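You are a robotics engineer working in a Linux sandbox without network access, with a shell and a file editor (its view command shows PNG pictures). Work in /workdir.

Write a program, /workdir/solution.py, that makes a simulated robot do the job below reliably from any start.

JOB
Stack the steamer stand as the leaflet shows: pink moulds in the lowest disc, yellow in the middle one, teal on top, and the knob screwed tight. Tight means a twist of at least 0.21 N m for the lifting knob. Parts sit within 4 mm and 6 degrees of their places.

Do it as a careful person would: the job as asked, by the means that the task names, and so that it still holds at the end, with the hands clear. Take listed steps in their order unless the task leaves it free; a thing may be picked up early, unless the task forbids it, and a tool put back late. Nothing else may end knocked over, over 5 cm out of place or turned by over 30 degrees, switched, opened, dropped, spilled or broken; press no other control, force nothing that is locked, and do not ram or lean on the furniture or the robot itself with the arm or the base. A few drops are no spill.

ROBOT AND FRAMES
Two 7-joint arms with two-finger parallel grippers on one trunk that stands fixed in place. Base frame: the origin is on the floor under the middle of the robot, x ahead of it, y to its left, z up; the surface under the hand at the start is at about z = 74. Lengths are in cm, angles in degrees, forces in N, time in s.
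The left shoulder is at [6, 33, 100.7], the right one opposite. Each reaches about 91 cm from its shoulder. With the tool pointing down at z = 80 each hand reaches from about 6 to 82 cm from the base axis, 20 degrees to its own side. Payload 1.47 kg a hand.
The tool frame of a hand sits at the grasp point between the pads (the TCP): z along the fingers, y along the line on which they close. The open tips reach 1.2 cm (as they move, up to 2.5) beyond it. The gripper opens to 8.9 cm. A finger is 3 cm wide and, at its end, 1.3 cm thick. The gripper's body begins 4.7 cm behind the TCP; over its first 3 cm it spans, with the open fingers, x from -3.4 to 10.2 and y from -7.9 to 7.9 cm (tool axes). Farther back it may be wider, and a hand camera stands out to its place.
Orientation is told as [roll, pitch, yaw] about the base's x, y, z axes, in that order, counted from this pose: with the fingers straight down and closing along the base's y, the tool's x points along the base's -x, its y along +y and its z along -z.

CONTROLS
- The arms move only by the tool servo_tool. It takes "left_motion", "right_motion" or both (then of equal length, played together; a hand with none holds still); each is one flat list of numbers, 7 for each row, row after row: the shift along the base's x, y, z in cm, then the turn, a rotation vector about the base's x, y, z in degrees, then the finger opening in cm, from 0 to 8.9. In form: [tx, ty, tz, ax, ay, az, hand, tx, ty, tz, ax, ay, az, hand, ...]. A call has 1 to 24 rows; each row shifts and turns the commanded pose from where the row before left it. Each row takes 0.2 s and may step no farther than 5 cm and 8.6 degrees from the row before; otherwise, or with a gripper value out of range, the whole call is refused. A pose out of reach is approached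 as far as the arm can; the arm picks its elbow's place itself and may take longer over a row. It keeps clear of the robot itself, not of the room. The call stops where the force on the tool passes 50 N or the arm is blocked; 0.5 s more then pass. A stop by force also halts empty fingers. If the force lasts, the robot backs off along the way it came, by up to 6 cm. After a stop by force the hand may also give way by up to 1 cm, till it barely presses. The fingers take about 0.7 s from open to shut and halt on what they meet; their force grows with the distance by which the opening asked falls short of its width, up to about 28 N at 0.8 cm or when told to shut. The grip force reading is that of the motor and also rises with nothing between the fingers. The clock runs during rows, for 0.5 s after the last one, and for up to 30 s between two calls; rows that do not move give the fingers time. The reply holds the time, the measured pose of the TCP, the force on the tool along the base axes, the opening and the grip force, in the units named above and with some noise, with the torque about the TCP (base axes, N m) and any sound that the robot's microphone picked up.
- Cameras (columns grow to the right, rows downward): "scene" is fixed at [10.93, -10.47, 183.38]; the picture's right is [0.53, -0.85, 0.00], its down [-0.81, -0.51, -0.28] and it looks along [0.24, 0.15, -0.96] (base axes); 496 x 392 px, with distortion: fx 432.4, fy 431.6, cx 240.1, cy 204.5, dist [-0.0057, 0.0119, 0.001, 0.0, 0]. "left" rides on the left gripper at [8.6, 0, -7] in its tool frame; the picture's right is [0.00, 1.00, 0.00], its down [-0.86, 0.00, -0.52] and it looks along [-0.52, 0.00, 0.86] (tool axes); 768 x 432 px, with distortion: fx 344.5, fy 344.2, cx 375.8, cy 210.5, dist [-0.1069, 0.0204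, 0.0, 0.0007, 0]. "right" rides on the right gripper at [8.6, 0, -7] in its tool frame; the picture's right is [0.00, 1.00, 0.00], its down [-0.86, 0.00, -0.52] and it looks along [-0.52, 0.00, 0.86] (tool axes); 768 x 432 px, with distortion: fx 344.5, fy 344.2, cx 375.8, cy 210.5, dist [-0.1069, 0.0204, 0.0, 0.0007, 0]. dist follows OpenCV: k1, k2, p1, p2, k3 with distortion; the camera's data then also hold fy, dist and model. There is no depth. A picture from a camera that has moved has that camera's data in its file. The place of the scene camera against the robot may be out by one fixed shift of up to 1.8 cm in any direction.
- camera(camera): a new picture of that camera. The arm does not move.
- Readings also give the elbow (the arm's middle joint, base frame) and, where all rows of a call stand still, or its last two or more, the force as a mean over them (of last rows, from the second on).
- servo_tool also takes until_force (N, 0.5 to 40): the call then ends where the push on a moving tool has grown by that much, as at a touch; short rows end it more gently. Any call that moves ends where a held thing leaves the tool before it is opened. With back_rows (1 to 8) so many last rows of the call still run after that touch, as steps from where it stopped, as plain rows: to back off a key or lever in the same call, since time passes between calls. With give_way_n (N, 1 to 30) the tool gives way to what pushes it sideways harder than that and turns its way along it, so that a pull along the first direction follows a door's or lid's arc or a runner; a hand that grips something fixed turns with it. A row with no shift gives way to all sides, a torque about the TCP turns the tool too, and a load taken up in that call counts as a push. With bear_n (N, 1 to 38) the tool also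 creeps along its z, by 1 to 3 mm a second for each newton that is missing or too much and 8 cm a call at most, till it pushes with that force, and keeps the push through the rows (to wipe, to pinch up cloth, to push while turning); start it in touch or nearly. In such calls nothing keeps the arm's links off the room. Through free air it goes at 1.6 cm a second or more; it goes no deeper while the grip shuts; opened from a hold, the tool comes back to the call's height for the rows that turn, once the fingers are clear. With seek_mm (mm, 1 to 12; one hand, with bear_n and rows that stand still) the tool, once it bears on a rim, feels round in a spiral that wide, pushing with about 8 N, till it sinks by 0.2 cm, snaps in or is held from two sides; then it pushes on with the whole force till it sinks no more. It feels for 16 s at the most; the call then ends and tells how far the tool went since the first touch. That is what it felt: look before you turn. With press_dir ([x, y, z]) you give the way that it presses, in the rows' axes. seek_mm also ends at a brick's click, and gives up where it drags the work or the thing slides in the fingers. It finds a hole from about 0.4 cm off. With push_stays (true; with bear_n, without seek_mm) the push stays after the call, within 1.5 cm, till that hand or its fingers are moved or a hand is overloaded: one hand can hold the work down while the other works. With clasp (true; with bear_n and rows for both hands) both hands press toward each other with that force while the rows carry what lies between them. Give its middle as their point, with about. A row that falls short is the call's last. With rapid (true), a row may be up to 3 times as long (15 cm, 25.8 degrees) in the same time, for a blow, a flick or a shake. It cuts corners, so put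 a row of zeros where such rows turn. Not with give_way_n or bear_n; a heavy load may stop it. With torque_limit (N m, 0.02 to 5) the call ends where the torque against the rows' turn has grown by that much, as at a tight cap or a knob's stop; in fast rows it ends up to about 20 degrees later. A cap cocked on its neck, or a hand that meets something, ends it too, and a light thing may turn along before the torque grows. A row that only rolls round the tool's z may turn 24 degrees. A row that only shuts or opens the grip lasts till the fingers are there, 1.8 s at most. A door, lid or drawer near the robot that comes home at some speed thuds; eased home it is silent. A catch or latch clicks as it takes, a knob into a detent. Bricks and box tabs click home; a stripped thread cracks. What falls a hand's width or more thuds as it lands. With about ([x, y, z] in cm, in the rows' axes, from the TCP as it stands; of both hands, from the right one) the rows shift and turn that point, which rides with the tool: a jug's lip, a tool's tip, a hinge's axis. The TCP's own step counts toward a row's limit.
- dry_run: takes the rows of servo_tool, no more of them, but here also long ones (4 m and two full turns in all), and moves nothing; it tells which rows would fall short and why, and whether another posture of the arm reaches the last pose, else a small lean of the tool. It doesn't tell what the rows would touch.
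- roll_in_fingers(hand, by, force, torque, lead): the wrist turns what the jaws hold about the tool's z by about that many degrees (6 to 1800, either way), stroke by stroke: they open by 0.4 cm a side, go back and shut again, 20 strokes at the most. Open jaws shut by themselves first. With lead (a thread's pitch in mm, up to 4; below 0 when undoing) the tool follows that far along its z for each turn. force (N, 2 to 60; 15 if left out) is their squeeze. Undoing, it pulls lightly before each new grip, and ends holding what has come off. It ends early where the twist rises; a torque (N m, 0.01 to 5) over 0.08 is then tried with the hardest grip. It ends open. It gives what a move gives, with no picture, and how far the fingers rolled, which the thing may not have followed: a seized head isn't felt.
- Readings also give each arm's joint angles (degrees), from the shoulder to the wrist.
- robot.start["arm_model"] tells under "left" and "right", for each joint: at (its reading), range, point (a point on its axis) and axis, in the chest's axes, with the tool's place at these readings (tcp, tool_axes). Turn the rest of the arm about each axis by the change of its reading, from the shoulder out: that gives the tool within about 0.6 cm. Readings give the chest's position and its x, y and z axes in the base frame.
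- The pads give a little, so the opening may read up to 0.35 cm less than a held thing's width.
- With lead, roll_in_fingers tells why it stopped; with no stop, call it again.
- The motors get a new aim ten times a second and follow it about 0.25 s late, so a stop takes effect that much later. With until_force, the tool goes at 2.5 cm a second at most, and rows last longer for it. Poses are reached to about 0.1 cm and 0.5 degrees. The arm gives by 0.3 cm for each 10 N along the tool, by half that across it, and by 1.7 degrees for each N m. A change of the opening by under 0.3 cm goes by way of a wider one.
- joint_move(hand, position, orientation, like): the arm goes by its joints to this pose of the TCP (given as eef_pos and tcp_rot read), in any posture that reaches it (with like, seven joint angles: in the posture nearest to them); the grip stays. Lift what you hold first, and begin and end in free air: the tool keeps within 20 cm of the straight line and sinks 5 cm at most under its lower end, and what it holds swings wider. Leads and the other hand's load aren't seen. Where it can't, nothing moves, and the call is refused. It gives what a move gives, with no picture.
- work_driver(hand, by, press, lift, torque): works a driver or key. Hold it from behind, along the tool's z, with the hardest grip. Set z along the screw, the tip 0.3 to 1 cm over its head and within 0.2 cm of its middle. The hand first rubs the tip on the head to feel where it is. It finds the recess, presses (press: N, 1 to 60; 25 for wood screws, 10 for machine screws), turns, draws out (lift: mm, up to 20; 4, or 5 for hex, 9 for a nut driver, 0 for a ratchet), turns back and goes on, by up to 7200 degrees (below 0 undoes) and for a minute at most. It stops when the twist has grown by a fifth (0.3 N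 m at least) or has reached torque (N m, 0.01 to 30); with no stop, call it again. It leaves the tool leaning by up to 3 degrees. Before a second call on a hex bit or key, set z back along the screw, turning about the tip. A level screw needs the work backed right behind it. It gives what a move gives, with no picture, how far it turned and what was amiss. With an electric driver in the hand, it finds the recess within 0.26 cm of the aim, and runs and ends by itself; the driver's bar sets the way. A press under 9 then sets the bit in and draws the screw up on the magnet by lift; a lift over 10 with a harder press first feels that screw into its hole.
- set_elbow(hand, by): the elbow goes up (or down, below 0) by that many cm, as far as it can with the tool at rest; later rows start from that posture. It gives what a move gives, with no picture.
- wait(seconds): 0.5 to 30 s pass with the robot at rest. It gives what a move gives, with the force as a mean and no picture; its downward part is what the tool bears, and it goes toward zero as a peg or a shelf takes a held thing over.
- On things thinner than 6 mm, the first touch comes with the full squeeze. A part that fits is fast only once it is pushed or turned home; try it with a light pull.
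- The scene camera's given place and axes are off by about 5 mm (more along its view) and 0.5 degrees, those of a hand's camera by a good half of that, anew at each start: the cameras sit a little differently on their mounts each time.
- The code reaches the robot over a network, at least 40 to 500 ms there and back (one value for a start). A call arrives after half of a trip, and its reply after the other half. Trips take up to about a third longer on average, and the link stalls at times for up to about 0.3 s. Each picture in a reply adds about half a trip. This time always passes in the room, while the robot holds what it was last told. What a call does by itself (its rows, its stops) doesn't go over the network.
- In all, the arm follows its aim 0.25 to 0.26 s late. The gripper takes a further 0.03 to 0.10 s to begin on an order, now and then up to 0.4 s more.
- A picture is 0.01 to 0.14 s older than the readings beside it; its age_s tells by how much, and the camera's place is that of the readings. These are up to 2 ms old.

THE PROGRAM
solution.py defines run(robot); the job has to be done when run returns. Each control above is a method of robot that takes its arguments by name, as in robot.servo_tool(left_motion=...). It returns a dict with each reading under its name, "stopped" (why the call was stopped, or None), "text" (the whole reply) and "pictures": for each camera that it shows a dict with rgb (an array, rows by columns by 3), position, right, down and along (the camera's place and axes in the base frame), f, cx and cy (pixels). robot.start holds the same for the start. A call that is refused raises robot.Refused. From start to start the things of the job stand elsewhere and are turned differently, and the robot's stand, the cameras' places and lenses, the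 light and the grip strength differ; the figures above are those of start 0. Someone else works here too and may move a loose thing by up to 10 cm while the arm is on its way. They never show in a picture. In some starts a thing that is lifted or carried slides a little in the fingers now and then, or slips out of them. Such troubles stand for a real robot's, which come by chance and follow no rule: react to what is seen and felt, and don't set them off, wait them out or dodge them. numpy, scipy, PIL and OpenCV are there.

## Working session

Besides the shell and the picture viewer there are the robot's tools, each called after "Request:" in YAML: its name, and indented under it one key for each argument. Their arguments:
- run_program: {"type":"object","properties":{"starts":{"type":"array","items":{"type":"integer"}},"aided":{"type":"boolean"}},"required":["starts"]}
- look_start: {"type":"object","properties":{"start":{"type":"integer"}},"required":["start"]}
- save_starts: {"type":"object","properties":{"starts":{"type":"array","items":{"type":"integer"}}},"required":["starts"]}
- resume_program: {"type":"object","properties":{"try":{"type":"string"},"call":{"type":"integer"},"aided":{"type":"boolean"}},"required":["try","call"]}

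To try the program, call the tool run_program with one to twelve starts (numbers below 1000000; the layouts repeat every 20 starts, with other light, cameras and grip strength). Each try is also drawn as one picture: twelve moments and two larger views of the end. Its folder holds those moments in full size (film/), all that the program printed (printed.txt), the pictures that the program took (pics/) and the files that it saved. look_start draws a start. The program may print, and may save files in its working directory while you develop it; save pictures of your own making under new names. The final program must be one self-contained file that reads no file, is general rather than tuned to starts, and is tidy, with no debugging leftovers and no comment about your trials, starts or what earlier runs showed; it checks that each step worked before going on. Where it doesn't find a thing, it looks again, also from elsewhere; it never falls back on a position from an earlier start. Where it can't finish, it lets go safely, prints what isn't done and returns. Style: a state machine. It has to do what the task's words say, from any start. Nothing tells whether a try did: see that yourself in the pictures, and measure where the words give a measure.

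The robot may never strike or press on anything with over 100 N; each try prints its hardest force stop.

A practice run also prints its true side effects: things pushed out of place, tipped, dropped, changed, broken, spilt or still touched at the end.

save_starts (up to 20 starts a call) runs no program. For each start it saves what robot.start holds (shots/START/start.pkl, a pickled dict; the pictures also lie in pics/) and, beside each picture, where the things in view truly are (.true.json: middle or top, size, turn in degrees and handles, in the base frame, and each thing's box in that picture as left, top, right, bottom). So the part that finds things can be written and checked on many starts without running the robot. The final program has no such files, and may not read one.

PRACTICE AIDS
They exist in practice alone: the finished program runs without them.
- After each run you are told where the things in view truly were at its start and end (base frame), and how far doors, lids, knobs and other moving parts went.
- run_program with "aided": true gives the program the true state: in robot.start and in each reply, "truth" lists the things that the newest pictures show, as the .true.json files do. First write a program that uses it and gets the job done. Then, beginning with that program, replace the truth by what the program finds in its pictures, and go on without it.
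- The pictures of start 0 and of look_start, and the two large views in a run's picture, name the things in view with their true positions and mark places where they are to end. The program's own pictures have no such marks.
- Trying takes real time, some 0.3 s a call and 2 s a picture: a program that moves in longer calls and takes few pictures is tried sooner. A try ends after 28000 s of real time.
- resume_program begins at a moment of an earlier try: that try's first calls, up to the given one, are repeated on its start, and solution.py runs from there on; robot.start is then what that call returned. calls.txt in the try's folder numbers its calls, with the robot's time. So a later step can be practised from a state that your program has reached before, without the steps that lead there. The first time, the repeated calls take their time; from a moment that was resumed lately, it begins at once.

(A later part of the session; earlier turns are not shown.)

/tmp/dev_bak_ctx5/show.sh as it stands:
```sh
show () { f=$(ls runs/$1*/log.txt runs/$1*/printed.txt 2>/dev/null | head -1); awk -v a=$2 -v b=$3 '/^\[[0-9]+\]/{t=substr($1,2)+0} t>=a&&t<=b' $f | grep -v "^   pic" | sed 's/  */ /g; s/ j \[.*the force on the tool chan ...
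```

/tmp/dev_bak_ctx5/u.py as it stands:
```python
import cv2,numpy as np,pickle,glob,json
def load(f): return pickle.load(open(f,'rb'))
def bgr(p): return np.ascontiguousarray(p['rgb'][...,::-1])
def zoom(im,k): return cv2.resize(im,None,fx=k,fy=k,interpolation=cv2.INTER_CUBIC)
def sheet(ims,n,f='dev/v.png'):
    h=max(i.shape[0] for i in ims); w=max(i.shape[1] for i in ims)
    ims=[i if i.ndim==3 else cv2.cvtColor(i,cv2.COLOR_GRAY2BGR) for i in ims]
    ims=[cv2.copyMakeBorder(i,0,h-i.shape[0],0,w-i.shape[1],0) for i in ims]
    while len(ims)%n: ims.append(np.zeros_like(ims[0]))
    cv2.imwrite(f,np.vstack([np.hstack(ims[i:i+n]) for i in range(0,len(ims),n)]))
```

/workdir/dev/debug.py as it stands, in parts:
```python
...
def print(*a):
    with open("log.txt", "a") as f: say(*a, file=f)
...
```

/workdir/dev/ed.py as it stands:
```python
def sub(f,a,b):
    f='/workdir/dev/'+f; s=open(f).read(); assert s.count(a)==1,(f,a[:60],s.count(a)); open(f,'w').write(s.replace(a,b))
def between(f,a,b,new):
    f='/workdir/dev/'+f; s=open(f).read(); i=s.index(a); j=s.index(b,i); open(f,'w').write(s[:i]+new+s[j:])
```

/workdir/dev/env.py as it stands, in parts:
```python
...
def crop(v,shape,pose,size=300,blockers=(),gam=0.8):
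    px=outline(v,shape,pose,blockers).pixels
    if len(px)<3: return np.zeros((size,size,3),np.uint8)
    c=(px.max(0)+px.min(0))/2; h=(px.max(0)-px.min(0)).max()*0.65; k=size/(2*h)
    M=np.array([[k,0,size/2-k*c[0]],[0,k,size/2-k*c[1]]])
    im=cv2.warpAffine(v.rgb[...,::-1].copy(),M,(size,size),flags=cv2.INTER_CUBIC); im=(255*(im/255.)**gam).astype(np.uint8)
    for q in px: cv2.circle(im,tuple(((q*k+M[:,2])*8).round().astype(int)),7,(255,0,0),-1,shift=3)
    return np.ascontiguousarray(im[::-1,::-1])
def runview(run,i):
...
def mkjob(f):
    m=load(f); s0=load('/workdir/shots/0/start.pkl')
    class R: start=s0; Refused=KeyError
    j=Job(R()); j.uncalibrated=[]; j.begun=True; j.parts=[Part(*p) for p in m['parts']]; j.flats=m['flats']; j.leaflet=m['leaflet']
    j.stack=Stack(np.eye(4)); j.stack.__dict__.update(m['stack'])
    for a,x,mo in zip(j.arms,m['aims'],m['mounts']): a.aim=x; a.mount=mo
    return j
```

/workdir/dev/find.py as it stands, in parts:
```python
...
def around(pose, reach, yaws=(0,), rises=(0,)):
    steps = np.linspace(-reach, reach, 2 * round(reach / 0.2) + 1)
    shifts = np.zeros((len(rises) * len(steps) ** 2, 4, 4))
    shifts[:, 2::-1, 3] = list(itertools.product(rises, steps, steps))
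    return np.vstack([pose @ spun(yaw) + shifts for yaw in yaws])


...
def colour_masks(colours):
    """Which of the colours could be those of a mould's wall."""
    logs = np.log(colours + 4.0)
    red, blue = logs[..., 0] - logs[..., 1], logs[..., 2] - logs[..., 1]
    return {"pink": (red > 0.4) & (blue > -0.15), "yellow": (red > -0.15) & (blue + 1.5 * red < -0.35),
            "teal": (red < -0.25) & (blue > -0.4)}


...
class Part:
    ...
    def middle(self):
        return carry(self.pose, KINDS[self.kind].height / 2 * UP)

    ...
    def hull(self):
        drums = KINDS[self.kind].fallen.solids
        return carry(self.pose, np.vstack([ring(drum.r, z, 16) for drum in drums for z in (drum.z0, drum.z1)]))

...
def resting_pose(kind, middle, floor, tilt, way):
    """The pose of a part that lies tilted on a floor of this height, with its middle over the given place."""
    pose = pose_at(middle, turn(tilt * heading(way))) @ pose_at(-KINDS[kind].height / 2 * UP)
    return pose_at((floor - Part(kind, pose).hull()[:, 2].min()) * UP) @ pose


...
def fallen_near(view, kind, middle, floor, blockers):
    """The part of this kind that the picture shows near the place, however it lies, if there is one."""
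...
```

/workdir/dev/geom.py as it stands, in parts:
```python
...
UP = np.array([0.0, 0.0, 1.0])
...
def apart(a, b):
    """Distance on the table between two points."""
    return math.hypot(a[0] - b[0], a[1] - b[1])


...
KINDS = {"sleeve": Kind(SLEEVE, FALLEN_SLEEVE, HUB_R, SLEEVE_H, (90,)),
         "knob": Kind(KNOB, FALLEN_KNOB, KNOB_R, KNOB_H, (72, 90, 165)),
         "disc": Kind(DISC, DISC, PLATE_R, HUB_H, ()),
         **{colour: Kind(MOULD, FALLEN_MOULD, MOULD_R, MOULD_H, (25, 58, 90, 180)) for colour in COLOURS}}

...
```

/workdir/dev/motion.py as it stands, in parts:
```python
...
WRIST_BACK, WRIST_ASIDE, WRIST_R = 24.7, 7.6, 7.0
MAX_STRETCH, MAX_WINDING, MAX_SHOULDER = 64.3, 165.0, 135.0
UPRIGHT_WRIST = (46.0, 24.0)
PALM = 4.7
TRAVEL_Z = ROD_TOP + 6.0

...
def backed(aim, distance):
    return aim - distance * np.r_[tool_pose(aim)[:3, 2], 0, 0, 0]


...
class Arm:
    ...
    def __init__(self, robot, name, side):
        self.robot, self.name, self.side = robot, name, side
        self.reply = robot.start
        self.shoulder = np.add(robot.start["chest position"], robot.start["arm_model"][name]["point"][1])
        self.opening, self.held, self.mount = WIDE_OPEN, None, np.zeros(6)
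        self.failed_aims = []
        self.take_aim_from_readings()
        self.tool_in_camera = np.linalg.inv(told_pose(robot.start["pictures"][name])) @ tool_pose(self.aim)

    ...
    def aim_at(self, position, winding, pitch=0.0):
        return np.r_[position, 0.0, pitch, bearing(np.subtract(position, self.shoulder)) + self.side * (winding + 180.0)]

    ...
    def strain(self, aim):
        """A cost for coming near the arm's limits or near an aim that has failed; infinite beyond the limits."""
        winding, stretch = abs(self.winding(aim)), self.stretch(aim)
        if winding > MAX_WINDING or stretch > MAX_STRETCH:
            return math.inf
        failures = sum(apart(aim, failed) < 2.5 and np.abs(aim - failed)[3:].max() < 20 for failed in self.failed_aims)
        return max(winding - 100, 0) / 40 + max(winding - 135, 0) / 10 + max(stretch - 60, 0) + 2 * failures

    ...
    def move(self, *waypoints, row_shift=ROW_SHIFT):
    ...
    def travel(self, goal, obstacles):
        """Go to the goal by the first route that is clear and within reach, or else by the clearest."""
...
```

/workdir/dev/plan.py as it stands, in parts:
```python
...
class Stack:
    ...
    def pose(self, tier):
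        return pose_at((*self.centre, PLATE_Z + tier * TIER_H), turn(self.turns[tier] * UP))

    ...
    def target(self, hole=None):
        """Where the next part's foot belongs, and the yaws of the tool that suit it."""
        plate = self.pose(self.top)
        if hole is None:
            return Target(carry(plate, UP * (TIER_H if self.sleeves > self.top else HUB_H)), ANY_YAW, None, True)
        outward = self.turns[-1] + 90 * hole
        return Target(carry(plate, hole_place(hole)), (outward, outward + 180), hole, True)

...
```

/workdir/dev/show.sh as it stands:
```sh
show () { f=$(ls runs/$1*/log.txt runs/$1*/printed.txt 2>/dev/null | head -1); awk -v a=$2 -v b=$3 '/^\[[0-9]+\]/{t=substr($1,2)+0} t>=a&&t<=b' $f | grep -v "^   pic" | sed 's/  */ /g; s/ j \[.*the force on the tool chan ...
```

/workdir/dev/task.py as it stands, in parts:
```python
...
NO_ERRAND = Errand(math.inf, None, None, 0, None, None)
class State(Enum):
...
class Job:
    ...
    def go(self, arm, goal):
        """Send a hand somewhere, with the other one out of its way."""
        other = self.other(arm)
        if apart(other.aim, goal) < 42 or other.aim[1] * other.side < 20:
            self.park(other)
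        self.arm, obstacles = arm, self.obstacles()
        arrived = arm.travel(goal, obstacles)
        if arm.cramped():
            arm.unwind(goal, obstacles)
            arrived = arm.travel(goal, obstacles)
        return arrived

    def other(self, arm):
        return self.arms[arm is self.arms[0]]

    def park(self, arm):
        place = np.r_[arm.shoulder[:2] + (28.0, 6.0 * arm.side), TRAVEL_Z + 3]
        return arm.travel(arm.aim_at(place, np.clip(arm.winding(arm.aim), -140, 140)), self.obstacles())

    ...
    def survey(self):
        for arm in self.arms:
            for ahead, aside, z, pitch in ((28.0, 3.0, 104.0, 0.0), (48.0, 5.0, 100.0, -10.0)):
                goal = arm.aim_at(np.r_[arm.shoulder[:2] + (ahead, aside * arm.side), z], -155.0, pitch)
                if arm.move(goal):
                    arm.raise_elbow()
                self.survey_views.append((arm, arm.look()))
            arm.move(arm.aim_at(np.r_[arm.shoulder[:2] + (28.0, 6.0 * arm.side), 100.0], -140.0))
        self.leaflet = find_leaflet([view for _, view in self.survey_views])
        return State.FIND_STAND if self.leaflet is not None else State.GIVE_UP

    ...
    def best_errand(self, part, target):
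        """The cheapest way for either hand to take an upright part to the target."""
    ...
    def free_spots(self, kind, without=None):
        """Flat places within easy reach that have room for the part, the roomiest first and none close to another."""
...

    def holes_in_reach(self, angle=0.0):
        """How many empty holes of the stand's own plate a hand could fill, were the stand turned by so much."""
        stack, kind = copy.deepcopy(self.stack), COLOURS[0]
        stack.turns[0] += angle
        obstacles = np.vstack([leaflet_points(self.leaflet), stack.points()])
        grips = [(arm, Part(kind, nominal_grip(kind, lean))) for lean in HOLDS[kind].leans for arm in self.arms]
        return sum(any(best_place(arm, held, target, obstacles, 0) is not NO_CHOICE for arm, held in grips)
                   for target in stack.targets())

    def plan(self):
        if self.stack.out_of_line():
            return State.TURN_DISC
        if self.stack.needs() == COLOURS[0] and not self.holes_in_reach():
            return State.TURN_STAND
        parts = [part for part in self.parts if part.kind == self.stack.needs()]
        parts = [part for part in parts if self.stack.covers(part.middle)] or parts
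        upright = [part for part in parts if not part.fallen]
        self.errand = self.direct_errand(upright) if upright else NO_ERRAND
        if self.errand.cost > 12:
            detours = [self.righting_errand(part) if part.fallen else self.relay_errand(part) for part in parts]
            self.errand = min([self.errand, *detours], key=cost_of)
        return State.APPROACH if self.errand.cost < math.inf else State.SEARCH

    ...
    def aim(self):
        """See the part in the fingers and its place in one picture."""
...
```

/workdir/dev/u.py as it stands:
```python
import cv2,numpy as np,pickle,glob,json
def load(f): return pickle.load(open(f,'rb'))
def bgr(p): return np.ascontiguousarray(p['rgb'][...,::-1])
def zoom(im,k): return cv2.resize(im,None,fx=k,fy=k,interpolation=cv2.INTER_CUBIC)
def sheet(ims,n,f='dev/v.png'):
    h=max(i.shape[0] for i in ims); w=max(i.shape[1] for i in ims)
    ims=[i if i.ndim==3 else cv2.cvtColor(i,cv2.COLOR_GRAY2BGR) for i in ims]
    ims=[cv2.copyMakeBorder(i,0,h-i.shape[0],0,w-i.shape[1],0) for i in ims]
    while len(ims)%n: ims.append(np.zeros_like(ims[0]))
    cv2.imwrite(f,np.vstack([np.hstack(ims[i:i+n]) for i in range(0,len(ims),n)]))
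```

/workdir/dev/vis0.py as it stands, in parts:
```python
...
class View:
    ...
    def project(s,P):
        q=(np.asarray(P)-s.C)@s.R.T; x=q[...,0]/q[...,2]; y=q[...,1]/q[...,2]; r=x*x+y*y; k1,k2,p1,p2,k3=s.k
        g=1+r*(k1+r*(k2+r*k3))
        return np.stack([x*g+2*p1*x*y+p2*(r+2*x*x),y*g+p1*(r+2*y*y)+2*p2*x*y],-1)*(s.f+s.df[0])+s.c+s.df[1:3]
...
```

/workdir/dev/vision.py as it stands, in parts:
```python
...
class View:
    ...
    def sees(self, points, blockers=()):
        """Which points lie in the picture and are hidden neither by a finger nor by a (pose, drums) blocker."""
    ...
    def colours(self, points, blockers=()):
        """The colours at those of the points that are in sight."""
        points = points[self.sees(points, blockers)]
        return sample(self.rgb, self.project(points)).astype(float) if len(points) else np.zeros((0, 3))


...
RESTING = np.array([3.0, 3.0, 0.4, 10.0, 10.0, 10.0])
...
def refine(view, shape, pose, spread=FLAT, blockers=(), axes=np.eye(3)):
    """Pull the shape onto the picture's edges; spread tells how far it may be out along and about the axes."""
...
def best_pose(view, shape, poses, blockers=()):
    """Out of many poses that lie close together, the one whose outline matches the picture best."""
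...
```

Request:
run_program:
  starts: [64,83,85,86,88,91,94,99]
  aided: true

```text
start 64: the program ran to its end; ended at 1229 s after 625 calls; force stops 0; side effects: none; picture: runs/032_start64/film.png
truly, at the start (base frame, cm): steamer stand middle [58.9, 11.3, 81.0], turned -126.0 degrees; pink cake mould middle [44.5, 59.3, 75.6], turned 137.0 degrees; pink cake mould middle [50.3, 40.8, 76.0], turned -91.0 degrees; pink cake mould middle [41.7, -26.5, 76.0], turned -88.0 degrees; pink cake mould middle [49.4, -9.0, 76.0], turned -88.0 degrees; spacer sleeve middle [59.6, 60.3, 75.5], turned 110.0 degrees; steamer disc middle [62.7, 37.8, 75.2], turned -91.0 degrees; yellow cake mould middle [41.9, 32.4, 76.0], turned -91.0 degrees; yellow cake mould middle [50.4, 49.4, 76.0], turned -91.0 degrees; yellow cake mould middle [41.5, -17.9, 76.0], turned -88.0 degrees; yellow cake mould middle [49.9, -26.2, 76.0], turned -88.0 degrees; spacer sleeve middle [63.0, -37.4, 75.5], turned 47.0 degrees; steamer disc middle [62.1, -14.5, 75.2], turned -88.0 degrees; teal cake mould middle [41.2, 40.0, 76.0], turned 117.0 degrees; teal cake mould middle [50.1, 32.2, 76.0], turned -91.0 degrees; teal cake mould middle [41.2, -9.3, 76.0], turned -88.0 degrees
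truly, at the end (base frame, cm): steamer stand middle [58.9, 11.4, 81.0], turned -126.0 degrees; pink cake mould middle [59.8, 6.3, 76.7], turned -125.0 degrees; pink cake mould middle [53.8, 10.5, 76.7], turned -35.0 degrees; steamer disc middle [58.9, 11.4, 81.4], turned -81.0 degrees; yellow cake mould middle [63.1, 8.5, 81.3], turned -81.0 degrees; yellow cake mould middle [61.9, 15.6, 81.3], turned -96.0 degrees; yellow cake mould middle [54.9, 14.3, 81.3], turned -86.0 degrees; yellow cake mould middle [55.9, 7.3, 81.3], turned -94.0 degrees; steamer disc middle [58.9, 11.4, 86.0], turned -125.0 degrees; teal cake mould middle [59.9, 6.5, 85.9], turned 113.0 degrees; teal cake mould middle [63.9, 12.5, 85.9], turned -95.0 degrees; teal cake mould middle [57.9, 16.4, 85.9], turned -155.0 degrees; teal cake mould middle [54.0, 10.6, 85.9], turned -106.0 degrees; lifting knob middle [58.9, 11.4, 88.4], turned -108.0 degrees; sleeve tray middle [54.8, 40.8, 74.6], turned -91.0 degrees; knob tray middle [54.2, -17.5, 74.6], turned -88.0 degrees

start 83: the program ran to its end; ended at 1230 s after 621 calls; force stops 1, the hardest at 57 N; side effects: none; picture: runs/032_start83/film.png
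truly, at the start (base frame, cm): steamer stand middle [55.0, 8.5, 81.0], turned 0.0 degrees; pink cake mould middle [42.1, 46.5, 76.0], turned -92.0 degrees; pink cake mould middle [50.0, 37.6, 76.0], turned -92.0 degrees; pink cake mould middle [42.3, -30.0, 76.0], turned -92.0 degrees; pink cake mould middle [50.1, -11.0, 76.0], turned -88.0 degrees; spacer sleeve middle [39.3, 11.8, 75.5], turned 166.0 degrees; steamer disc middle [62.4, 34.4, 75.2], turned -92.0 degrees; yellow cake mould middle [41.5, 29.3, 76.0], turned -92.0 degrees; yellow cake mould middle [50.3, 46.2, 76.0], turned -92.0 degrees; yellow cake mould middle [41.0, -20.1, 76.0], turned 174.0 degrees; yellow cake mould middle [50.7, -28.2, 76.0], turned -88.0 degrees; spacer sleeve middle [74.3, -42.7, 75.5], turned 136.0 degrees; steamer disc middle [62.8, -16.4, 75.2], turned -88.0 degrees; teal cake mould middle [41.8, 37.9, 76.0], turned -92.0 degrees; teal cake mould middle [49.6, 29.0, 76.0], turned -92.0 degrees; teal cake mould middle [40.8, -11.0, 76.0], turned 26.0 degrees
truly, at the end (base frame, cm): steamer stand middle [55.0, 8.5, 81.0], turned 0.0 degrees; pink cake mould middle [58.6, 4.9, 76.7], turned -132.0 degrees; steamer disc middle [55.0, 8.5, 86.0], turned -91.0 degrees; yellow cake mould middle [60.2, 8.4, 81.3], turned -47.0 degrees; yellow cake mould middle [55.0, 13.6, 81.3], turned -93.0 degrees; yellow cake mould middle [49.9, 8.4, 81.3], turned 129.0 degrees; yellow cake mould middle [55.1, 3.4, 81.3], turned -88.0 degrees; steamer disc middle [55.0, 8.4, 81.4], turned -45.0 degrees; teal cake mould middle [51.6, 12.1, 85.9], turned -92.0 degrees; teal cake mould middle [58.8, 12.2, 85.9], turned -91.0 degrees; teal cake mould middle [51.5, 5.0, 85.9], turned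 -167.0 degrees; teal cake mould middle [58.7, 4.8, 85.9], turned -90.0 degrees; lifting knob middle [55.0, 8.5, 88.4], turned 132.0 degrees; sleeve tray middle [54.5, 37.5, 74.6], turned -92.0 degrees; knob tray middle [54.9, -19.4, 74.6], turned -88.0 degrees

start 85: the program ran to its end; ended at 1249 s after 555 calls; force stops 0; side effects: none; picture: runs/032_start85/film.png
truly, at the start (base frame, cm): steamer stand middle [57.8, 5.4, 81.0], turned -91.0 degrees; pink cake mould middle [46.3, 52.7, 75.6], turned 35.0 degrees; pink cake mould middle [56.5, 36.5, 76.0], turned -90.0 degrees; pink cake mould middle [48.3, -33.1, 76.0], turned -90.0 degrees; pink cake mould middle [56.5, -15.9, 76.0], turned -90.0 degrees; spacer sleeve middle [66.2, 48.0, 75.9], turned 56.0 degrees; steamer disc middle [69.0, 33.7, 75.2], turned -90.0 degrees; yellow cake mould middle [48.3, 27.9, 76.0], turned -90.0 degrees; yellow cake mould middle [56.5, 45.1, 76.0], turned -90.0 degrees; yellow cake mould middle [48.3, -24.5, 76.0], turned -90.0 degrees; yellow cake mould middle [57.5, -34.1, 76.0], turned 5.0 degrees; spacer sleeve middle [81.9, -30.1, 75.5], turned -64.0 degrees; steamer disc middle [69.0, -21.7, 75.2], turned -90.0 degrees; teal cake mould middle [48.3, 36.5, 76.0], turned -90.0 degrees; teal cake mould middle [61.7, 18.4, 75.6], turned 8.0 degrees; teal cake mould middle [41.3, -1.9, 75.6], turned 160.0 degrees
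truly, at the end (base frame, cm): steamer stand middle [57.8, 5.4, 81.0], turned -91.0 degrees; pink cake mould middle [61.4, 1.7, 76.7], turned -91.0 degrees; steamer disc middle [57.8, 5.5, 81.4], turned -46.0 degrees; yellow cake mould middle [62.9, 5.5, 81.3], turned -93.0 degrees; yellow cake mould middle [52.7, 5.6, 81.3], turned -91.0 degrees; yellow cake mould middle [57.7, 0.5, 81.3], turned 14.0 degrees; steamer disc middle [57.8, 5.5, 86.0], turned -92.0 degrees; teal cake mould middle [61.3, 1.9, 85.9], turned -92.0 degrees; teal cake mould middle [54.1, 2.1, 85.9], turned -7.0 degrees; teal cake mould middle [54.2, 9.2, 85.9], turned 177.0 degrees; teal cake mould middle [61.5, 9.1, 85.9], turned -92.0 degrees; lifting knob middle [57.8, 5.4, 88.4], turned 110.0 degrees; sleeve tray middle [61.0, 36.5, 74.6], turned -90.0 degrees; knob tray middle [61.0, -24.5, 74.6], turned -90.0 degrees

start 86: the program ran to its end; ended at 1245 s after 645 calls; force stops 0; side effects: none; picture: runs/032_start86/film.png
truly, at the start (base frame, cm): steamer stand middle [53.0, -2.2, 81.0], turned -115.0 degrees; pink cake mould middle [45.7, 35.0, 76.0], turned -124.0 degrees; pink cake mould middle [55.9, 25.6, 76.0], turned -88.0 degrees; pink cake mould middle [45.9, -39.9, 76.0], turned -164.0 degrees; pink cake mould middle [55.7, -23.3, 76.0], turned -89.0 degrees; spacer sleeve middle [71.8, 46.2, 75.5], turned -127.0 degrees; steamer disc middle [68.5, 24.9, 75.2], turned 2.0 degrees; yellow cake mould middle [47.9, 16.8, 76.0], turned -88.0 degrees; yellow cake mould middle [55.6, 34.2, 76.0], turned -88.0 degrees; yellow cake mould middle [46.2, -31.4, 76.0], turned -15.0 degrees; yellow cake mould middle [57.4, -43.6, 76.0], turned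 17.0 degrees; spacer sleeve middle [89.2, -30.7, 75.5], turned 96.0 degrees; steamer disc middle [68.4, -28.9, 75.2], turned -89.0 degrees; teal cake mould middle [47.7, 25.4, 76.0], turned -88.0 degrees; teal cake mould middle [56.1, 17.0, 76.0], turned -88.0 degrees; teal cake mould middle [47.5, -23.5, 76.0], turned -89.0 degrees
truly, at the end (base frame, cm): steamer stand middle [53.0, -2.3, 81.0], turned -115.0 degrees; pink cake mould middle [48.1, -4.0, 76.7], turned 160.0 degrees; pink cake mould middle [54.8, -7.1, 76.7], turned -128.0 degrees; steamer disc middle [53.0, -2.3, 81.4], turned 20.0 degrees; yellow cake mould middle [57.8, -4.5, 81.3], turned -70.0 degrees; yellow cake mould middle [50.9, -7.1, 81.3], turned -113.0 degrees; yellow cake mould middle [55.2, 2.4, 81.3], turned 109.0 degrees; yellow cake mould middle [48.3, -0.3, 81.3], turned 82.0 degrees; steamer disc middle [53.0, -2.3, 86.0], turned -115.0 degrees; teal cake mould middle [51.3, 2.4, 85.9], turned -86.0 degrees; teal cake mould middle [54.8, -7.2, 85.9], turned -127.0 degrees; teal cake mould middle [57.8, -0.6, 85.9], turned -68.0 degrees; teal cake mould middle [48.2, -4.0, 85.9], turned 18.0 degrees; lifting knob middle [53.0, -2.3, 88.4], turned 129.0 degrees; knob tray middle [60.4, -31.8, 74.6], turned -89.0 degrees; sleeve tray middle [60.4, 25.8, 74.6], turned -88.0 degrees

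start 88: the program ran to its end; ended at 1485 s after 638 calls; force stops 0; side effects: none; picture: runs/032_start88/film.png
truly, at the start (base frame, cm): steamer stand middle [52.5, 0.4, 81.0], turned -175.0 degrees; pink cake mould middle [44.5, 50.5, 75.6], turned 54.0 degrees; pink cake mould middle [46.5, 31.5, 76.0], turned -90.0 degrees; pink cake mould middle [35.0, -35.4, 76.0], turned -48.0 degrees; pink cake mould middle [45.4, -17.1, 76.0], turned -91.0 degrees; spacer sleeve middle [35.8, 50.6, 75.5], turned 25.0 degrees; steamer disc middle [59.0, 28.7, 75.2], turned -90.0 degrees; yellow cake mould middle [38.3, 22.9, 76.0], turned -90.0 degrees; yellow cake mould middle [46.5, 40.1, 76.0], turned -90.0 degrees; yellow cake mould middle [37.1, -25.6, 76.0], turned -91.0 degrees; yellow cake mould middle [45.1, -34.3, 76.0], turned -91.0 degrees; spacer sleeve middle [61.5, -37.6, 75.9], turned -16.0 degrees; steamer disc middle [57.8, -23.2, 75.2], turned -91.0 degrees; teal cake mould middle [38.3, 31.5, 76.0], turned -90.0 degrees; teal cake mould middle [47.1, 15.0, 75.6], turned 13.0 degrees; teal cake mould middle [37.2, -17.0, 76.0], turned -91.0 degrees
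truly, at the end (base frame, cm): steamer stand middle [52.5, 0.4, 81.0], turned -175.0 degrees; pink cake mould middle [55.7, 4.3, 76.7], turned 63.0 degrees; pink cake mould middle [49.1, -3.5, 76.7], turned -177.0 degrees; pink cake mould middle [48.6, 3.7, 76.7], turned 155.0 degrees; steamer disc middle [52.4, 0.3, 86.0], turned -83.0 degrees; yellow cake mould middle [53.2, -4.7, 81.3], turned -79.0 degrees; yellow cake mould middle [57.5, 0.9, 81.3], turned -86.0 degrees; yellow cake mould middle [47.4, -0.2, 81.3], turned -127.0 degrees; yellow cake mould middle [51.9, 5.5, 81.3], turned -86.0 degrees; steamer disc middle [52.5, 0.3, 81.4], turned -128.0 degrees; teal cake mould middle [56.4, -2.7, 85.9], turned -85.0 degrees; teal cake mould middle [48.4, 3.5, 85.9], turned -108.0 degrees; teal cake mould middle [55.7, 4.3, 85.9], turned -85.0 degrees; teal cake mould middle [49.2, -3.6, 85.9], turned -84.0 degrees; sleeve tray middle [51.0, 31.5, 74.6], turned -90.0 degrees; knob tray middle [49.8, -25.8, 74.6], turned -91.0 degrees

start 91: the program ran to its end; ended at 1255 s after 615 calls; force stops 0; side effects: none; picture: runs/032_start91/film.png
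truly, at the start (base frame, cm): steamer stand middle [59.0, 5.7, 81.0], turned 58.0 degrees; pink cake mould middle [43.0, 46.8, 76.0], turned -173.0 degrees; pink cake mould middle [50.9, 35.9, 76.0], turned -90.0 degrees; pink cake mould middle [43.3, -33.1, 76.0], turned -90.0 degrees; pink cake mould middle [51.5, -15.9, 76.0], turned -90.0 degrees; spacer sleeve middle [63.8, 46.3, 75.9], turned -11.0 degrees; steamer disc middle [63.4, 33.1, 75.2], turned -90.0 degrees; yellow cake mould middle [43.6, 25.6, 76.0], turned 166.0 degrees; yellow cake mould middle [52.2, 46.4, 76.0], turned -58.0 degrees; yellow cake mould middle [43.3, -24.5, 76.0], turned -90.0 degrees; yellow cake mould middle [51.2, -36.2, 76.0], turned 108.0 degrees; spacer sleeve middle [63.8, -44.2, 75.5], turned -49.0 degrees; steamer disc middle [64.0, -21.7, 75.2], turned -90.0 degrees; teal cake mould middle [42.7, 35.9, 76.0], turned -90.0 degrees; teal cake mould middle [50.9, 27.3, 76.0], turned -90.0 degrees; teal cake mould middle [40.9, -3.5, 75.6], turned -8.0 degrees
truly, at the end (base frame, cm): steamer stand middle [59.1, 5.7, 81.0], turned 57.0 degrees; pink cake mould middle [60.2, 0.7, 76.7], turned -73.0 degrees; pink cake mould middle [54.1, 4.6, 76.7], turned 10.0 degrees; steamer disc middle [59.1, 5.7, 81.4], turned -77.0 degrees; yellow cake mould middle [63.6, 2.9, 81.3], turned -59.0 degrees; yellow cake mould middle [56.5, 1.4, 81.3], turned -61.0 degrees; yellow cake mould middle [54.7, 8.4, 81.3], turned 166.0 degrees; steamer disc middle [59.1, 5.7, 86.0], turned -122.0 degrees; teal cake mould middle [64.2, 6.8, 85.9], turned -77.0 degrees; teal cake mould middle [58.0, 10.7, 85.9], turned -88.0 degrees; teal cake mould middle [60.3, 0.8, 85.9], turned -9.0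 degrees; teal cake mould middle [54.2, 4.6, 85.9], turned -93.0 degrees; lifting knob middle [59.1, 5.7, 88.4], turned -46.0 degrees; sleeve tray middle [55.4, 35.9, 74.6], turned -90.0 degrees; knob tray middle [56.0, -24.5, 74.6], turned -90.0 degrees

start 94: the program ran to its end; ended at 879 s after 233 calls; force stops 0; side effects: none; picture: runs/032_start94/film.png
truly, at the start (base frame, cm): steamer stand middle [41.7, 3.8, 81.0], turned 109.0 degrees; pink cake mould middle [33.3, 45.1, 76.0], turned -90.0 degrees; pink cake mould middle [41.5, 36.5, 76.0], turned -90.0 degrees; pink cake mould middle [31.6, -32.7, 76.0], turned -144.0 degrees; pink cake mould middle [41.5, -15.9, 76.0], turned -90.0 degrees; spacer sleeve middle [40.2, 56.7, 75.5], turned -37.0 degrees; steamer disc middle [54.0, 33.7, 75.2], turned -90.0 degrees; yellow cake mould middle [33.3, 27.9, 76.0], turned -90.0 degrees; yellow cake mould middle [41.5, 45.1, 76.0], turned -90.0 degrees; yellow cake mould middle [33.3, -24.5, 76.0], turned -90.0 degrees; yellow cake mould middle [49.4, -40.5, 75.6], turned -106.0 degrees; spacer sleeve middle [35.0, -43.9, 75.5], turned -125.0 degrees; steamer disc middle [54.0, -21.7, 75.2], turned -90.0 degrees; teal cake mould middle [33.3, 36.5, 76.0], turned -90.0 degrees; teal cake mould middle [53.5, 18.6, 75.6], turned -3.0 degrees; teal cake mould middle [34.3, -16.9, 76.0], turned 179.0 degrees
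truly, at the end (base frame, cm): steamer stand middle [41.7, 3.8, 81.0], turned 109.0 degrees; pink cake mould middle [46.4, 1.5, 76.7], turned -71.0 degrees; pink cake mould middle [39.4, -1.0, 76.7], turned -161.0 degrees; pink cake mould middle [43.9, 8.4, 76.7], turned -97.0 degrees; pink cake mould middle [36.9, -21.1, 77.4], turned -25.0 degrees; steamer disc middle [54.0, 33.7, 75.2], turned -90.0 degrees; yellow cake mould middle [33.3, 27.9, 76.0], turned -90.0 degrees; yellow cake mould middle [41.5, 45.1, 76.0], turned -90.0 degrees; yellow cake mould middle [33.2, -24.6, 76.0], turned -91.0 degrees; yellow cake mould middle [49.4, -40.5, 75.6], turned -106.0 degrees; spacer sleeve middle [35.0, -43.9, 75.5], turned -125.0 degrees; steamer disc middle [54.0, -21.7, 75.2], turned -90.0 degrees; teal cake mould middle [33.3, 36.5, 76.0], turned -90.0 degrees; teal cake mould middle [53.5, 18.6, 75.6], turned -3.0 degrees; teal cake mould middle [34.1, -16.8, 76.0], turned 177.0 degrees; teal cake mould middle [41.7, -24.8, 76.0], turned -86.0 degrees

start 99: the program ran to its end; ended at 1371 s after 658 calls; force stops 0; side effects: none; picture: runs/032_start99/film.png
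truly, at the start (base frame, cm): steamer stand middle [56.8, -9.5, 81.0], turned 97.0 degrees; pink cake mould middle [40.5, 38.3, 75.6], turned -159.0 degrees; pink cake mould middle [51.5, 21.5, 76.0], turned -90.0 degrees; pink cake mould middle [43.3, -48.1, 76.0], turned -90.0 degrees; pink cake mould middle [51.5, -30.9, 76.0], turned -90.0 degrees; spacer sleeve middle [54.7, 40.4, 75.5], turned 50.0 degrees; steamer disc middle [64.0, 18.7, 75.2], turned -90.0 degrees; yellow cake mould middle [43.3, 12.9, 76.0], turned -90.0 degrees; yellow cake mould middle [51.5, 30.1, 76.0], turned -90.0 degrees; yellow cake mould middle [43.3, -39.5, 76.0], turned -90.0 degrees; yellow cake mould middle [51.5, -48.1, 76.0], turned -90.0 degrees; spacer sleeve middle [55.4, -59.7, 75.5], turned -159.0 degrees; steamer disc middle [64.0, -36.7, 75.2], turned -90.0 degrees; teal cake mould middle [43.3, 21.5, 76.0], turned -90.0 degrees; teal cake mould middle [54.0, 5.3, 75.6], turned -115.0 degrees; teal cake mould middle [41.4, -28.2, 76.0], turned 60.0 degrees
truly, at the end (base frame, cm): steamer stand middle [56.8, -9.6, 81.0], turned 97.0 degrees; pink cake mould middle [53.6, -13.7, 76.7], turned 162.0 degrees; pink cake mould middle [60.0, -5.5, 76.7], turned -83.0 degrees; pink cake mould middle [60.9, -12.7, 76.7], turned -99.0 degrees; pink cake mould middle [52.7, -6.3, 76.7], turned -9.0 degrees; steamer disc middle [56.9, -9.6, 86.0], turned -82.0 degrees; yellow cake mould middle [56.1, -4.6, 81.3], turned -98.0 degrees; yellow cake mould middle [51.9, -10.3, 81.3], turned -98.0 degrees; yellow cake mould middle [62.0, -8.9, 81.3], turned -95.0 degrees; yellow cake mould middle [57.5, -14.8, 81.3], turned -96.0 degrees; steamer disc middle [56.8, -9.6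, 81.4], turned -127.0 degrees; teal cake mould middle [52.9, -6.6, 85.9], turned -97.0 degrees; teal cake mould middle [61.0, -12.6, 85.9], turned -78.0 degrees; teal cake mould middle [53.8, -13.5, 85.9], turned 39.0 degrees; teal cake mould middle [60.1, -5.4, 85.9], turned -96.0 degrees; lifting knob middle [56.8, -9.6, 88.4], turned -113.0 degrees
```

```bash
cd /workdir; for d in runs/032*; do echo "== $d drops $(grep -c ^DROP $d/log.txt) placed $(grep -c ^Placed $d/log.txt) search $(grep -c '] SEARCH' $d/log.txt) setdown $(grep -c '] SET_DOWN' $d/log.txt) notseen $(grep -c 'not as it was' $d/log.txt) nogrip $(grep -c 'No good' $d/log.txt) lift $(grep -c 'lifting it' $d/log.txt) notsit $(grep -c 'not sit' $d/log.txt) tb $(grep -c Traceback $d/log.txt) $(grep ^DROP $d/log.txt | cut -d' ' -f2 | tr '\n' ' ')"; done; grep -n -B12 -A3 -E "passed|over 50|5[0-9] N|blocked" runs/032_start83/log.txt | grep -v pic | sed 's/  */ /g' | cut -c1-330 | head -24
```

```text
== runs/032_start64 drops 9 placed 16 search 2 setdown 1 notseen 0 nogrip 0 lift 0 notsit 0 tb 0 pink sleeve disc yellow sleeve teal teal teal knob 
== runs/032_start83 drops 5 placed 16 search 0 setdown 4 notseen 1 nogrip 0 lift 1 notsit 0 tb 0 pink pink sleeve teal knob 
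== runs/032_start85 drops 3 placed 16 search 0 setdown 0 notseen 1 nogrip 1 lift 0 notsit 0 tb 0 pink yellow disc 
== runs/032_start86 drops 9 placed 16 search 0 setdown 2 notseen 0 nogrip 0 lift 0 notsit 0 tb 0 pink pink sleeve disc yellow disc teal teal knob 
== runs/032_start88 drops 5 placed 16 search 2 setdown 2 notseen 2 nogrip 2 lift 0 notsit 0 tb 0 pink sleeve yellow sleeve teal 
== runs/032_start91 drops 6 placed 16 search 0 setdown 3 notseen 1 nogrip 1 lift 1 notsit 0 tb 0 pink disc sleeve disc teal knob 
== runs/032_start94 drops 2 placed 3 search 44 setdown 0 notseen 0 nogrip 0 lift 0 notsit 0 tb 0 pink pink 
== runs/032_start99 drops 6 placed 16 search 0 setdown 3 notseen 7 nogrip 1 lift 2 notsit 0 tb 0 pink pink yellow teal teal knob 
517- fallen teal [ 50.37 -13.6 76.03] axis [ 0.02 -0. -1. ] q0.78
518-[850] GRASP
519- glide True [184, 124, 378] [80, 60, 185] [-5, -7, 7]
520- part teal [ 50.33 -13.59 77.63] tilt 178.6 q 0.78 misturn -0.7 open 4.99 16.1
521-[862] CARRY
522- goal [ 40.45 37.27 77.99 0. 60. -150. ] tilt 89
523-[867] AIM
525- held q 0.63 [-0.96 -0.01 0.46] d [ 0.07 0.02 -0.03] swing 0.0
526- goal [ 40.44 37.27 77.92 0. 60. -150. ] tilt 89
527-[867] SET_DOWN
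528: ! right [ 40.87 35.92 92.89 -5. 60.3 -152.7 ] -> [ 40.44 37.27 79.92 0. 60. -150. ] F [-0.8 -0.6 -1.4] o 4.99 j [ 48. 44. 29. 83. -103. 42. 108.] stops so far: 1, the hardest at 57 N | stopped in row 4 (left hand): the force on the tool passed its limit at 57 N (the readings are from after the stop) (hand on the other arm);
529-The teal part is not over a free spot; lifting it and trying again.
530- left [ 0.67 -1.49 15.98 -4.9 0.5 -2.8 ] F [ 1.5 -2.8 -0.9] j [ 47. 44. 30. 83. -102. 42. 107.] w 36
531-[872] CARRY
532- goal [ 41.75 36.6 78.14 0. 55. -90. ] tilt 94
533-[883] AIM
535- held q 0.65 [-0.96 -0.03 0.47] d [ 0. -0.02 0.01] swing 0.0
536- goal [ 41.77 36.58 78.15 0. 55. -90. ] tilt 94
537-[883] SET_DOWN
539- held q 0.66 [-0.94 -0.02 0.45] d [ 0.02 0.01 -0.02] swing -0.0
540: ! right [ 41.83 36.6 78.39 0.3 55.2 -89.8 ] -> [ 41.65 36.62 77.32 -0.32 54.88 -90.24] F [ 0.4 -0.3 0.6] o 4.99 j [ 28. 71. 48. 81. 7. -2. -65.] stops so far: 1, the hardest at 57 N | stopped in row 4 (right hand): the force on the tool changed by as much as was asked; the commanded pose now lies on the row's line, as far a
541- glide False [7, -7, 181] [3, -1, 102] [8, 1, 87]
542- left [0.08 0.01 0.27 0.3 0.2 0.2 ] F [ 0.4 -0.3 0.6] j [ 28. 71. 48. 81. 7. -2. -65.] w -27
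543-[895] RELEASE
```

```bash
cd /workdir; source dev/show.sh; grep -A14 "^DROP" runs/032_start94/log.txt | tail -15 | sed 's/  */ /g' | cut -c1-140; grep -c fallen runs/032_start94/log.txt; grep -B1 -A2 "not as it was" runs/032_start99/log.txt | grep -E "fallen|not as|PLAN" | sed 's/  */ /g' | cut -c1-110 | head -24; cd dev; python3 - <<'E'
from env import *
M=load('/workdir/runs/032_start94/meta.pkl'); ims=[]
P=np.array([36.9,-21.1,77.4])
for i in range(len(M)):
    if M[i]['time']<200: continue
    v=runview('032_start94',i)
    if v.sees(P[None])[0] and np.linalg.norm(v.eye-P)<36:
        c=v.project(P); M2=np.array([[2,0,150-2*c[0]],[0,2,150-2*c[1]]],float); im=cv2.warpAffine(v.rgb[...,::-1].copy(),M2,(300,300),flags=cv2.INTER_CUBIC)
        cv2.putText(im,'%d t%d'%(i,M[i]['time']),(4,18),0,0.6,(0,255,0),2); ims.append(im)
    if len(ims)==8: break
sheet(ims,4,'v.png')
E
```

```text
DROP pink [34.4 41.67]
[221] CARRY
[221] LOST
The pink part has slipped out; looking for it.
 pic 24
 fallen pink [ 35.99 -21.87 76.58] axis [0.7 0.46 0.55] q0.53
[225] PLAN
 errand left pink [33.02 45.08 74.17] lean -10 cost 3.0 hole 3 [46.29 1.55 75.1 ] w -69 cpu 0.1
 fallen pink [ 35.99 -21.87 76.58] axis [0.7 0.46 0.55] q0.53
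[225] APPROACH
 pic 25
 fallen pink [ 35.99 -21.87 76.58] axis [0.7 0.46 0.55] q0.53
[229] GRASP
 glide True [54, -51, 442] [28, -22, 211] [2, -3, -4]
 part pink [32.99 45.08 74.32] tilt 0.0 q 0.74 misturn 0.0 open 5.07 19.1
29
The pink part is not as it was seen; looking for it again.
[263] PLAN
The pink part is not as it was seen; looking for it again.
 fallen pink [ 51.01 -36.98 76.36] axis [-0.19 0.8 0.57] q0.72
[274] PLAN
The pink part is not as it was seen; looking for it again.
[287] PLAN
The pink part is not as it was seen; looking for it again.
 fallen pink [ 51.51 -10.82 77.88] axis [-0.03 -0.01 -1. ] q0.51 pink [42.32 0.14 75.72] axis [-0.06 0.03 -1. 
[367] PLAN
The pink part is not as it was seen; looking for it again.
 fallen pink [42.32 0.14 75.72] axis [-0.06 0.03 -1. ] q0.75
[374] PLAN
The pink part is not as it was seen; looking for it again.
 fallen pink [42.32 0.14 75.72] axis [-0.06 0.03 -1. ] q0.75
[389] PLAN
The sleeve part is not as it was seen; looking for it again.
[822] PLAN
```

View /workdir/dev/v.png

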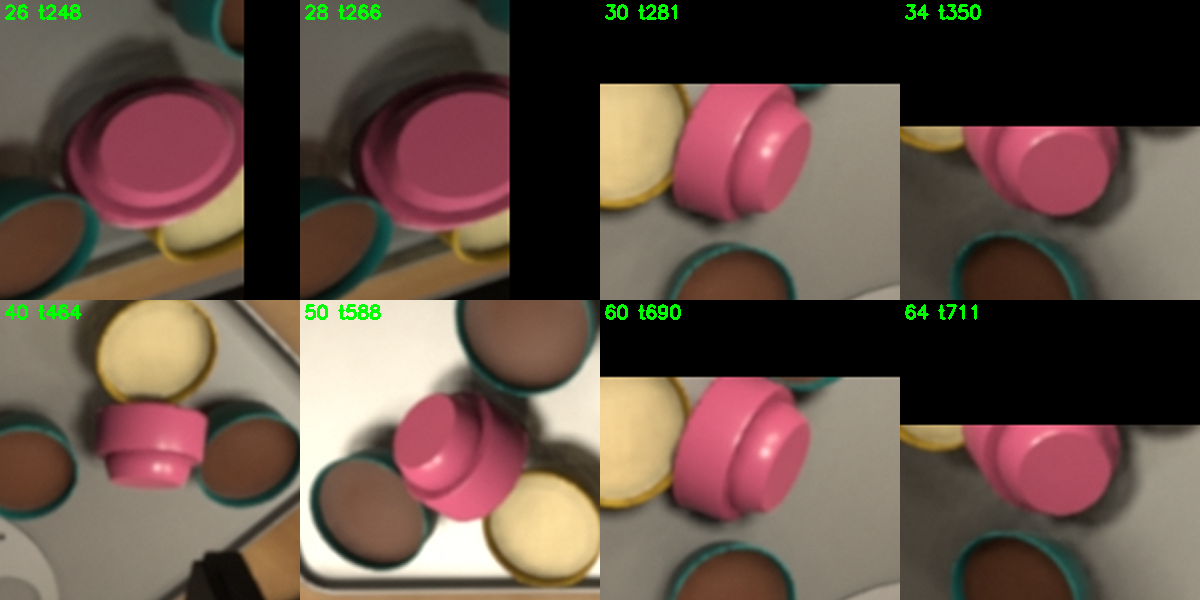

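```bash
cd /workdir; grep -E "^\[|fallen" runs/032_start94/log.txt | awk '/^\[/{t=$1} /fallen/{print t,$0}' | sed 's/  */ /g' | awk '{k=$4$5$6$7; if(k!=p)print; p=k}' | cut -c1-110; cd dev; python3 - <<'E'
from env import *
import time
fs=sorted(glob.glob('/workdir/runs/032_start94/model_*')); 
for f in fs:
    m=load(f)
    if m['time']>588: break
j=mkjob(f); print(f,[(p.kind,p.middle.round(1).tolist(),p.fallen,round(p.quality,2)) for p in j.parts if apart(p.middle,(37,-21))<12])
for i in (40,50):
    v=runview('032_start94',i)
    p=fallen_near(v,'pink',np.array([36.9,-21.1,76.85]),74.2,[]); print(i,p and (p.middle,p.pose[:3,2],p.quality))
E
```

```text
[97] fallen pink [ 35.69 -21.98 76.29] axis [0.74 0.4 0.54] q0.73
[101] fallen pink [ 35.99 -21.87 76.58] axis [0.7 0.46 0.55] q0.53
[550] fallen pink [ 35.77 -21.65 76.77] axis [0.64 0.5 0.59] q0.63
[637] fallen pink [ 35.61 -21.74 76.39] axis [0.79 0.33 0.52] q0.81
/workdir/runs/032_start94/model_0588.pkl [('teal', [34.1, -16.9, 75.8], False, 0.66), ('teal', [41.8, -24.9, 75.8], False, 0.69), ('yellow', [33.3, -24.6, 76.0], False, 0.59), ('pink', [36.4, -21.2, 75.8], False, 0.46)]
40 None
50 (array([ 36.52, -20.91,  76.22]), array([ 0.12, -0.43,  0.89]), 0.673777389403198)
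```

```bash
cd /workdir/dev; python3 - <<'E'
from ed import *
sub('geom.py','(25, 58, 90, 180))','(25, 58, 90, 115, 145, 180))')
sub('motion.py','''        self.opening, self.held, self.mount =''','''        self.home = np.r_[self.shoulder[:2] + (28.0, 6.0 * side), TRAVEL_Z + 3]
        self.opening, self.held, self.mount =''')
sub('motion.py','''        """A cost for coming near the arm's limits or near an aim that has failed; infinite beyond the limits."""
        winding, stretch = abs(self.winding(aim)), self.stretch(aim)
        if winding > MAX_WINDING or stretch > MAX_STRETCH:
            return math.inf
''','''        """A cost for coming near the arm's limits or a failed aim; infinite beyond them, or by the other hand's home."""
        winding, stretch, other_home = abs(self.winding(aim)), self.stretch(aim), self.home * (1, -1, 1)
        if winding > MAX_WINDING or stretch > MAX_STRETCH:
            return math.inf
        if min(apart(aim, other_home), apart(backed(aim, WRIST_BACK), other_home)) < HANDS_APART:
            return math.inf
''')
sub('motion.py','''PALM = 4.7
''','''PALM, HANDS_APART = 4.7, 26.0
''')
sub('task.py','''        place = np.r_[arm.shoulder[:2] + (28.0, 6.0 * arm.side), TRAVEL_Z + 3]
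        return arm.travel(arm.aim_at(place, np.clip''','''        return arm.travel(arm.aim_at(arm.home, np.clip''')
sub('task.py','''            arm.move(arm.aim_at(np.r_[arm.shoulder[:2] + (28.0, 6.0 * arm.side), 100.0], -140.0))''','''            arm.move(arm.aim_at(arm.home + 3 * UP, -140.0))''')
sub('task.py','''if apart(other.aim, goal) < 42 or other.aim[1] * other.side < 20:''','''if apart(other.aim, goal) < HANDS_APART + WRIST_BACK or other.aim[1] * other.side < 20:''')
sub('task.py','''    def holes_in_reach(self''','''    def clearing_errand(self, wedged):
        """Take an upright part that stands in the way of another one to a free spot."""
        neighbours = [part for part in self.parts if part is not wedged and not part.fallen
                      and apart(part.middle, wedged.middle) < part.radius + wedged.radius + 2.5]
        errands = [self.best_errand(part, spot) for part in neighbours for spot in self.free_spots(part.kind)[:6]]
        return min([NO_ERRAND, *errands], key=cost_of)

    def holes_in_reach(self''')
sub('task.py','''        return State.APPROACH if self.errand.cost < math.inf else State.SEARCH''','''        if self.errand.cost == math.inf:
            self.errand = min([NO_ERRAND, *map(self.clearing_errand, parts)], key=cost_of)
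        return State.APPROACH if self.errand.cost < math.inf else State.SEARCH''')
E
python3 - <<'E'
from env import *
import time
for i in (26,30,40,50,60):
    v=runview('032_start94',i); t=time.time()
    p=fallen_near(v,'pink',np.array([36.6,-21.3,76.85]),74.2,[]); print(i,p and (p.middle,p.pose[:3,2],round(p.quality,2)),'%.1f s'%(time.time()-t))
j=mkjob('/workdir/runs/032_start94/model_0588.pkl')
j.parts=[q for q in j.parts if q.kind!='pink']+[fallen_near(runview('032_start94',50),'pink',np.array([36.6,-21.3,76.85]),74.2,[])]
t=time.time(); print(j.plan(), j.errand.cost, j.errand.part and j.errand.part.kind, j.errand.lean, j.errand.pick, time.time()-t)
e=j.clearing_errand(j.parts[-1]); print(e.cost,e.part and e.part.kind,e.target and e.target.place)
E
grep -c . /workdir/runs/032_start94/calls.txt; grep -E " (24[0-9]|25[0-9]|26[0-9])\.[0-9] s camera" /workdir/runs/032_start94/calls.txt; ls /workdir/runs/032_start94/model_02[5-7]*
```

```text
26 (array([ 36.35, -21.75,  76.83]), array([-0.56, -0.27, -0.78]), 0.59) 0.4 s
30 None 0.4 s
40 None 0.4 s
50 None 0.4 s
60 None 0.4 s
233
117 248.5 s camera
120 253.0 s camera
129 267.2 s camera
/workdir/runs/032_start94/model_0266.pkl
/workdir/runs/032_start94/model_0273.pklTraceback (most recent call last):
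  File "<stdin>", line 8, in <module>
  File "task.py", line 301, in plan
    parts = [part for part in self.parts if part.kind == self.stack.needs()]
                                            ^^^^^^^^^
AttributeError: 'NoneType' object has no attribute 'kind'
```

```bash
cd /workdir/dev; cat > t19.py <<'E'
from env import *
kind='pink'; shape=KINDS[kind].fallen; ims=[]
for i in (40,50,26):
    v=runview('032_start94',i); mid=np.array([36.6,-21.3,76.85]); floor=74.2
    poses = [resting_pose(kind, mid, floor, tilt, way) for tilt in (0, *KINDS[kind].rests) for way in range(0, 360 if 0 < tilt < 180 else 1, 15)]
    starts = sorted((best_pose(v, shape, around(pose, 1.0)) for pose in poses), key=evidence_of)
    fits=sorted((refine(v,shape,s.pose,RESTING) for s in starts[-8:]),key=evidence_of)
    for f in fits[-3:]:
        p=Part(kind,f.pose,f.quality,True); c=v.colours(p.hull()*0.9+p.middle*0.1)
        print(i,p.middle,f.pose[:3,2],'q %.2f sh %.2f n %d'%(f.quality,f.share,f.count),'col %.2f'%colour_masks(c)[kind].mean())
    ims+=[crop(v,shape,f.pose,220) for f in fits[-2:]]
sheet(ims,6,'v.png')
E
python3 t19.py
```

```text
40 [ 37.11 -21.21  76.96] [-0.02  0.59 -0.81] q 0.37 sh 1.00 n 121 col 0.81
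40 [ 36.73 -20.94  76.82] [ 0.38  0.76 -0.53] q 0.38 sh 1.00 n 121 col 0.86
40 [ 36.34 -21.03  76.86] [ 0.5   0.08 -0.86] q 0.39 sh 1.00 n 118 col 0.84
50 [ 36.62 -20.82  76.8 ] [-0.49 -0.05 -0.87] q 0.46 sh 1.00 n 122 col 0.98
50 [ 36.74 -21.52  77.54] [-0.39  0.45 -0.8 ] q 0.48 sh 1.00 n 120 col 1.00
50 [ 36.67 -20.93  76.88] [-0.42 -0.12 -0.9 ] q 0.48 sh 1.00 n 120 col 1.00
26 [ 36.24 -21.93  76.77] [-0.49 -0.4  -0.77] q 0.52 sh 0.93 n 111 col 1.00
26 [ 36.46 -21.1   77.01] [-0.39 -0.77 -0.5 ] q 0.54 sh 0.93 n 113 col 0.98
26 [ 36.35 -21.75  76.83] [-0.56 -0.27 -0.78] q 0.59 sh 0.94 n 114 col 1.00
```

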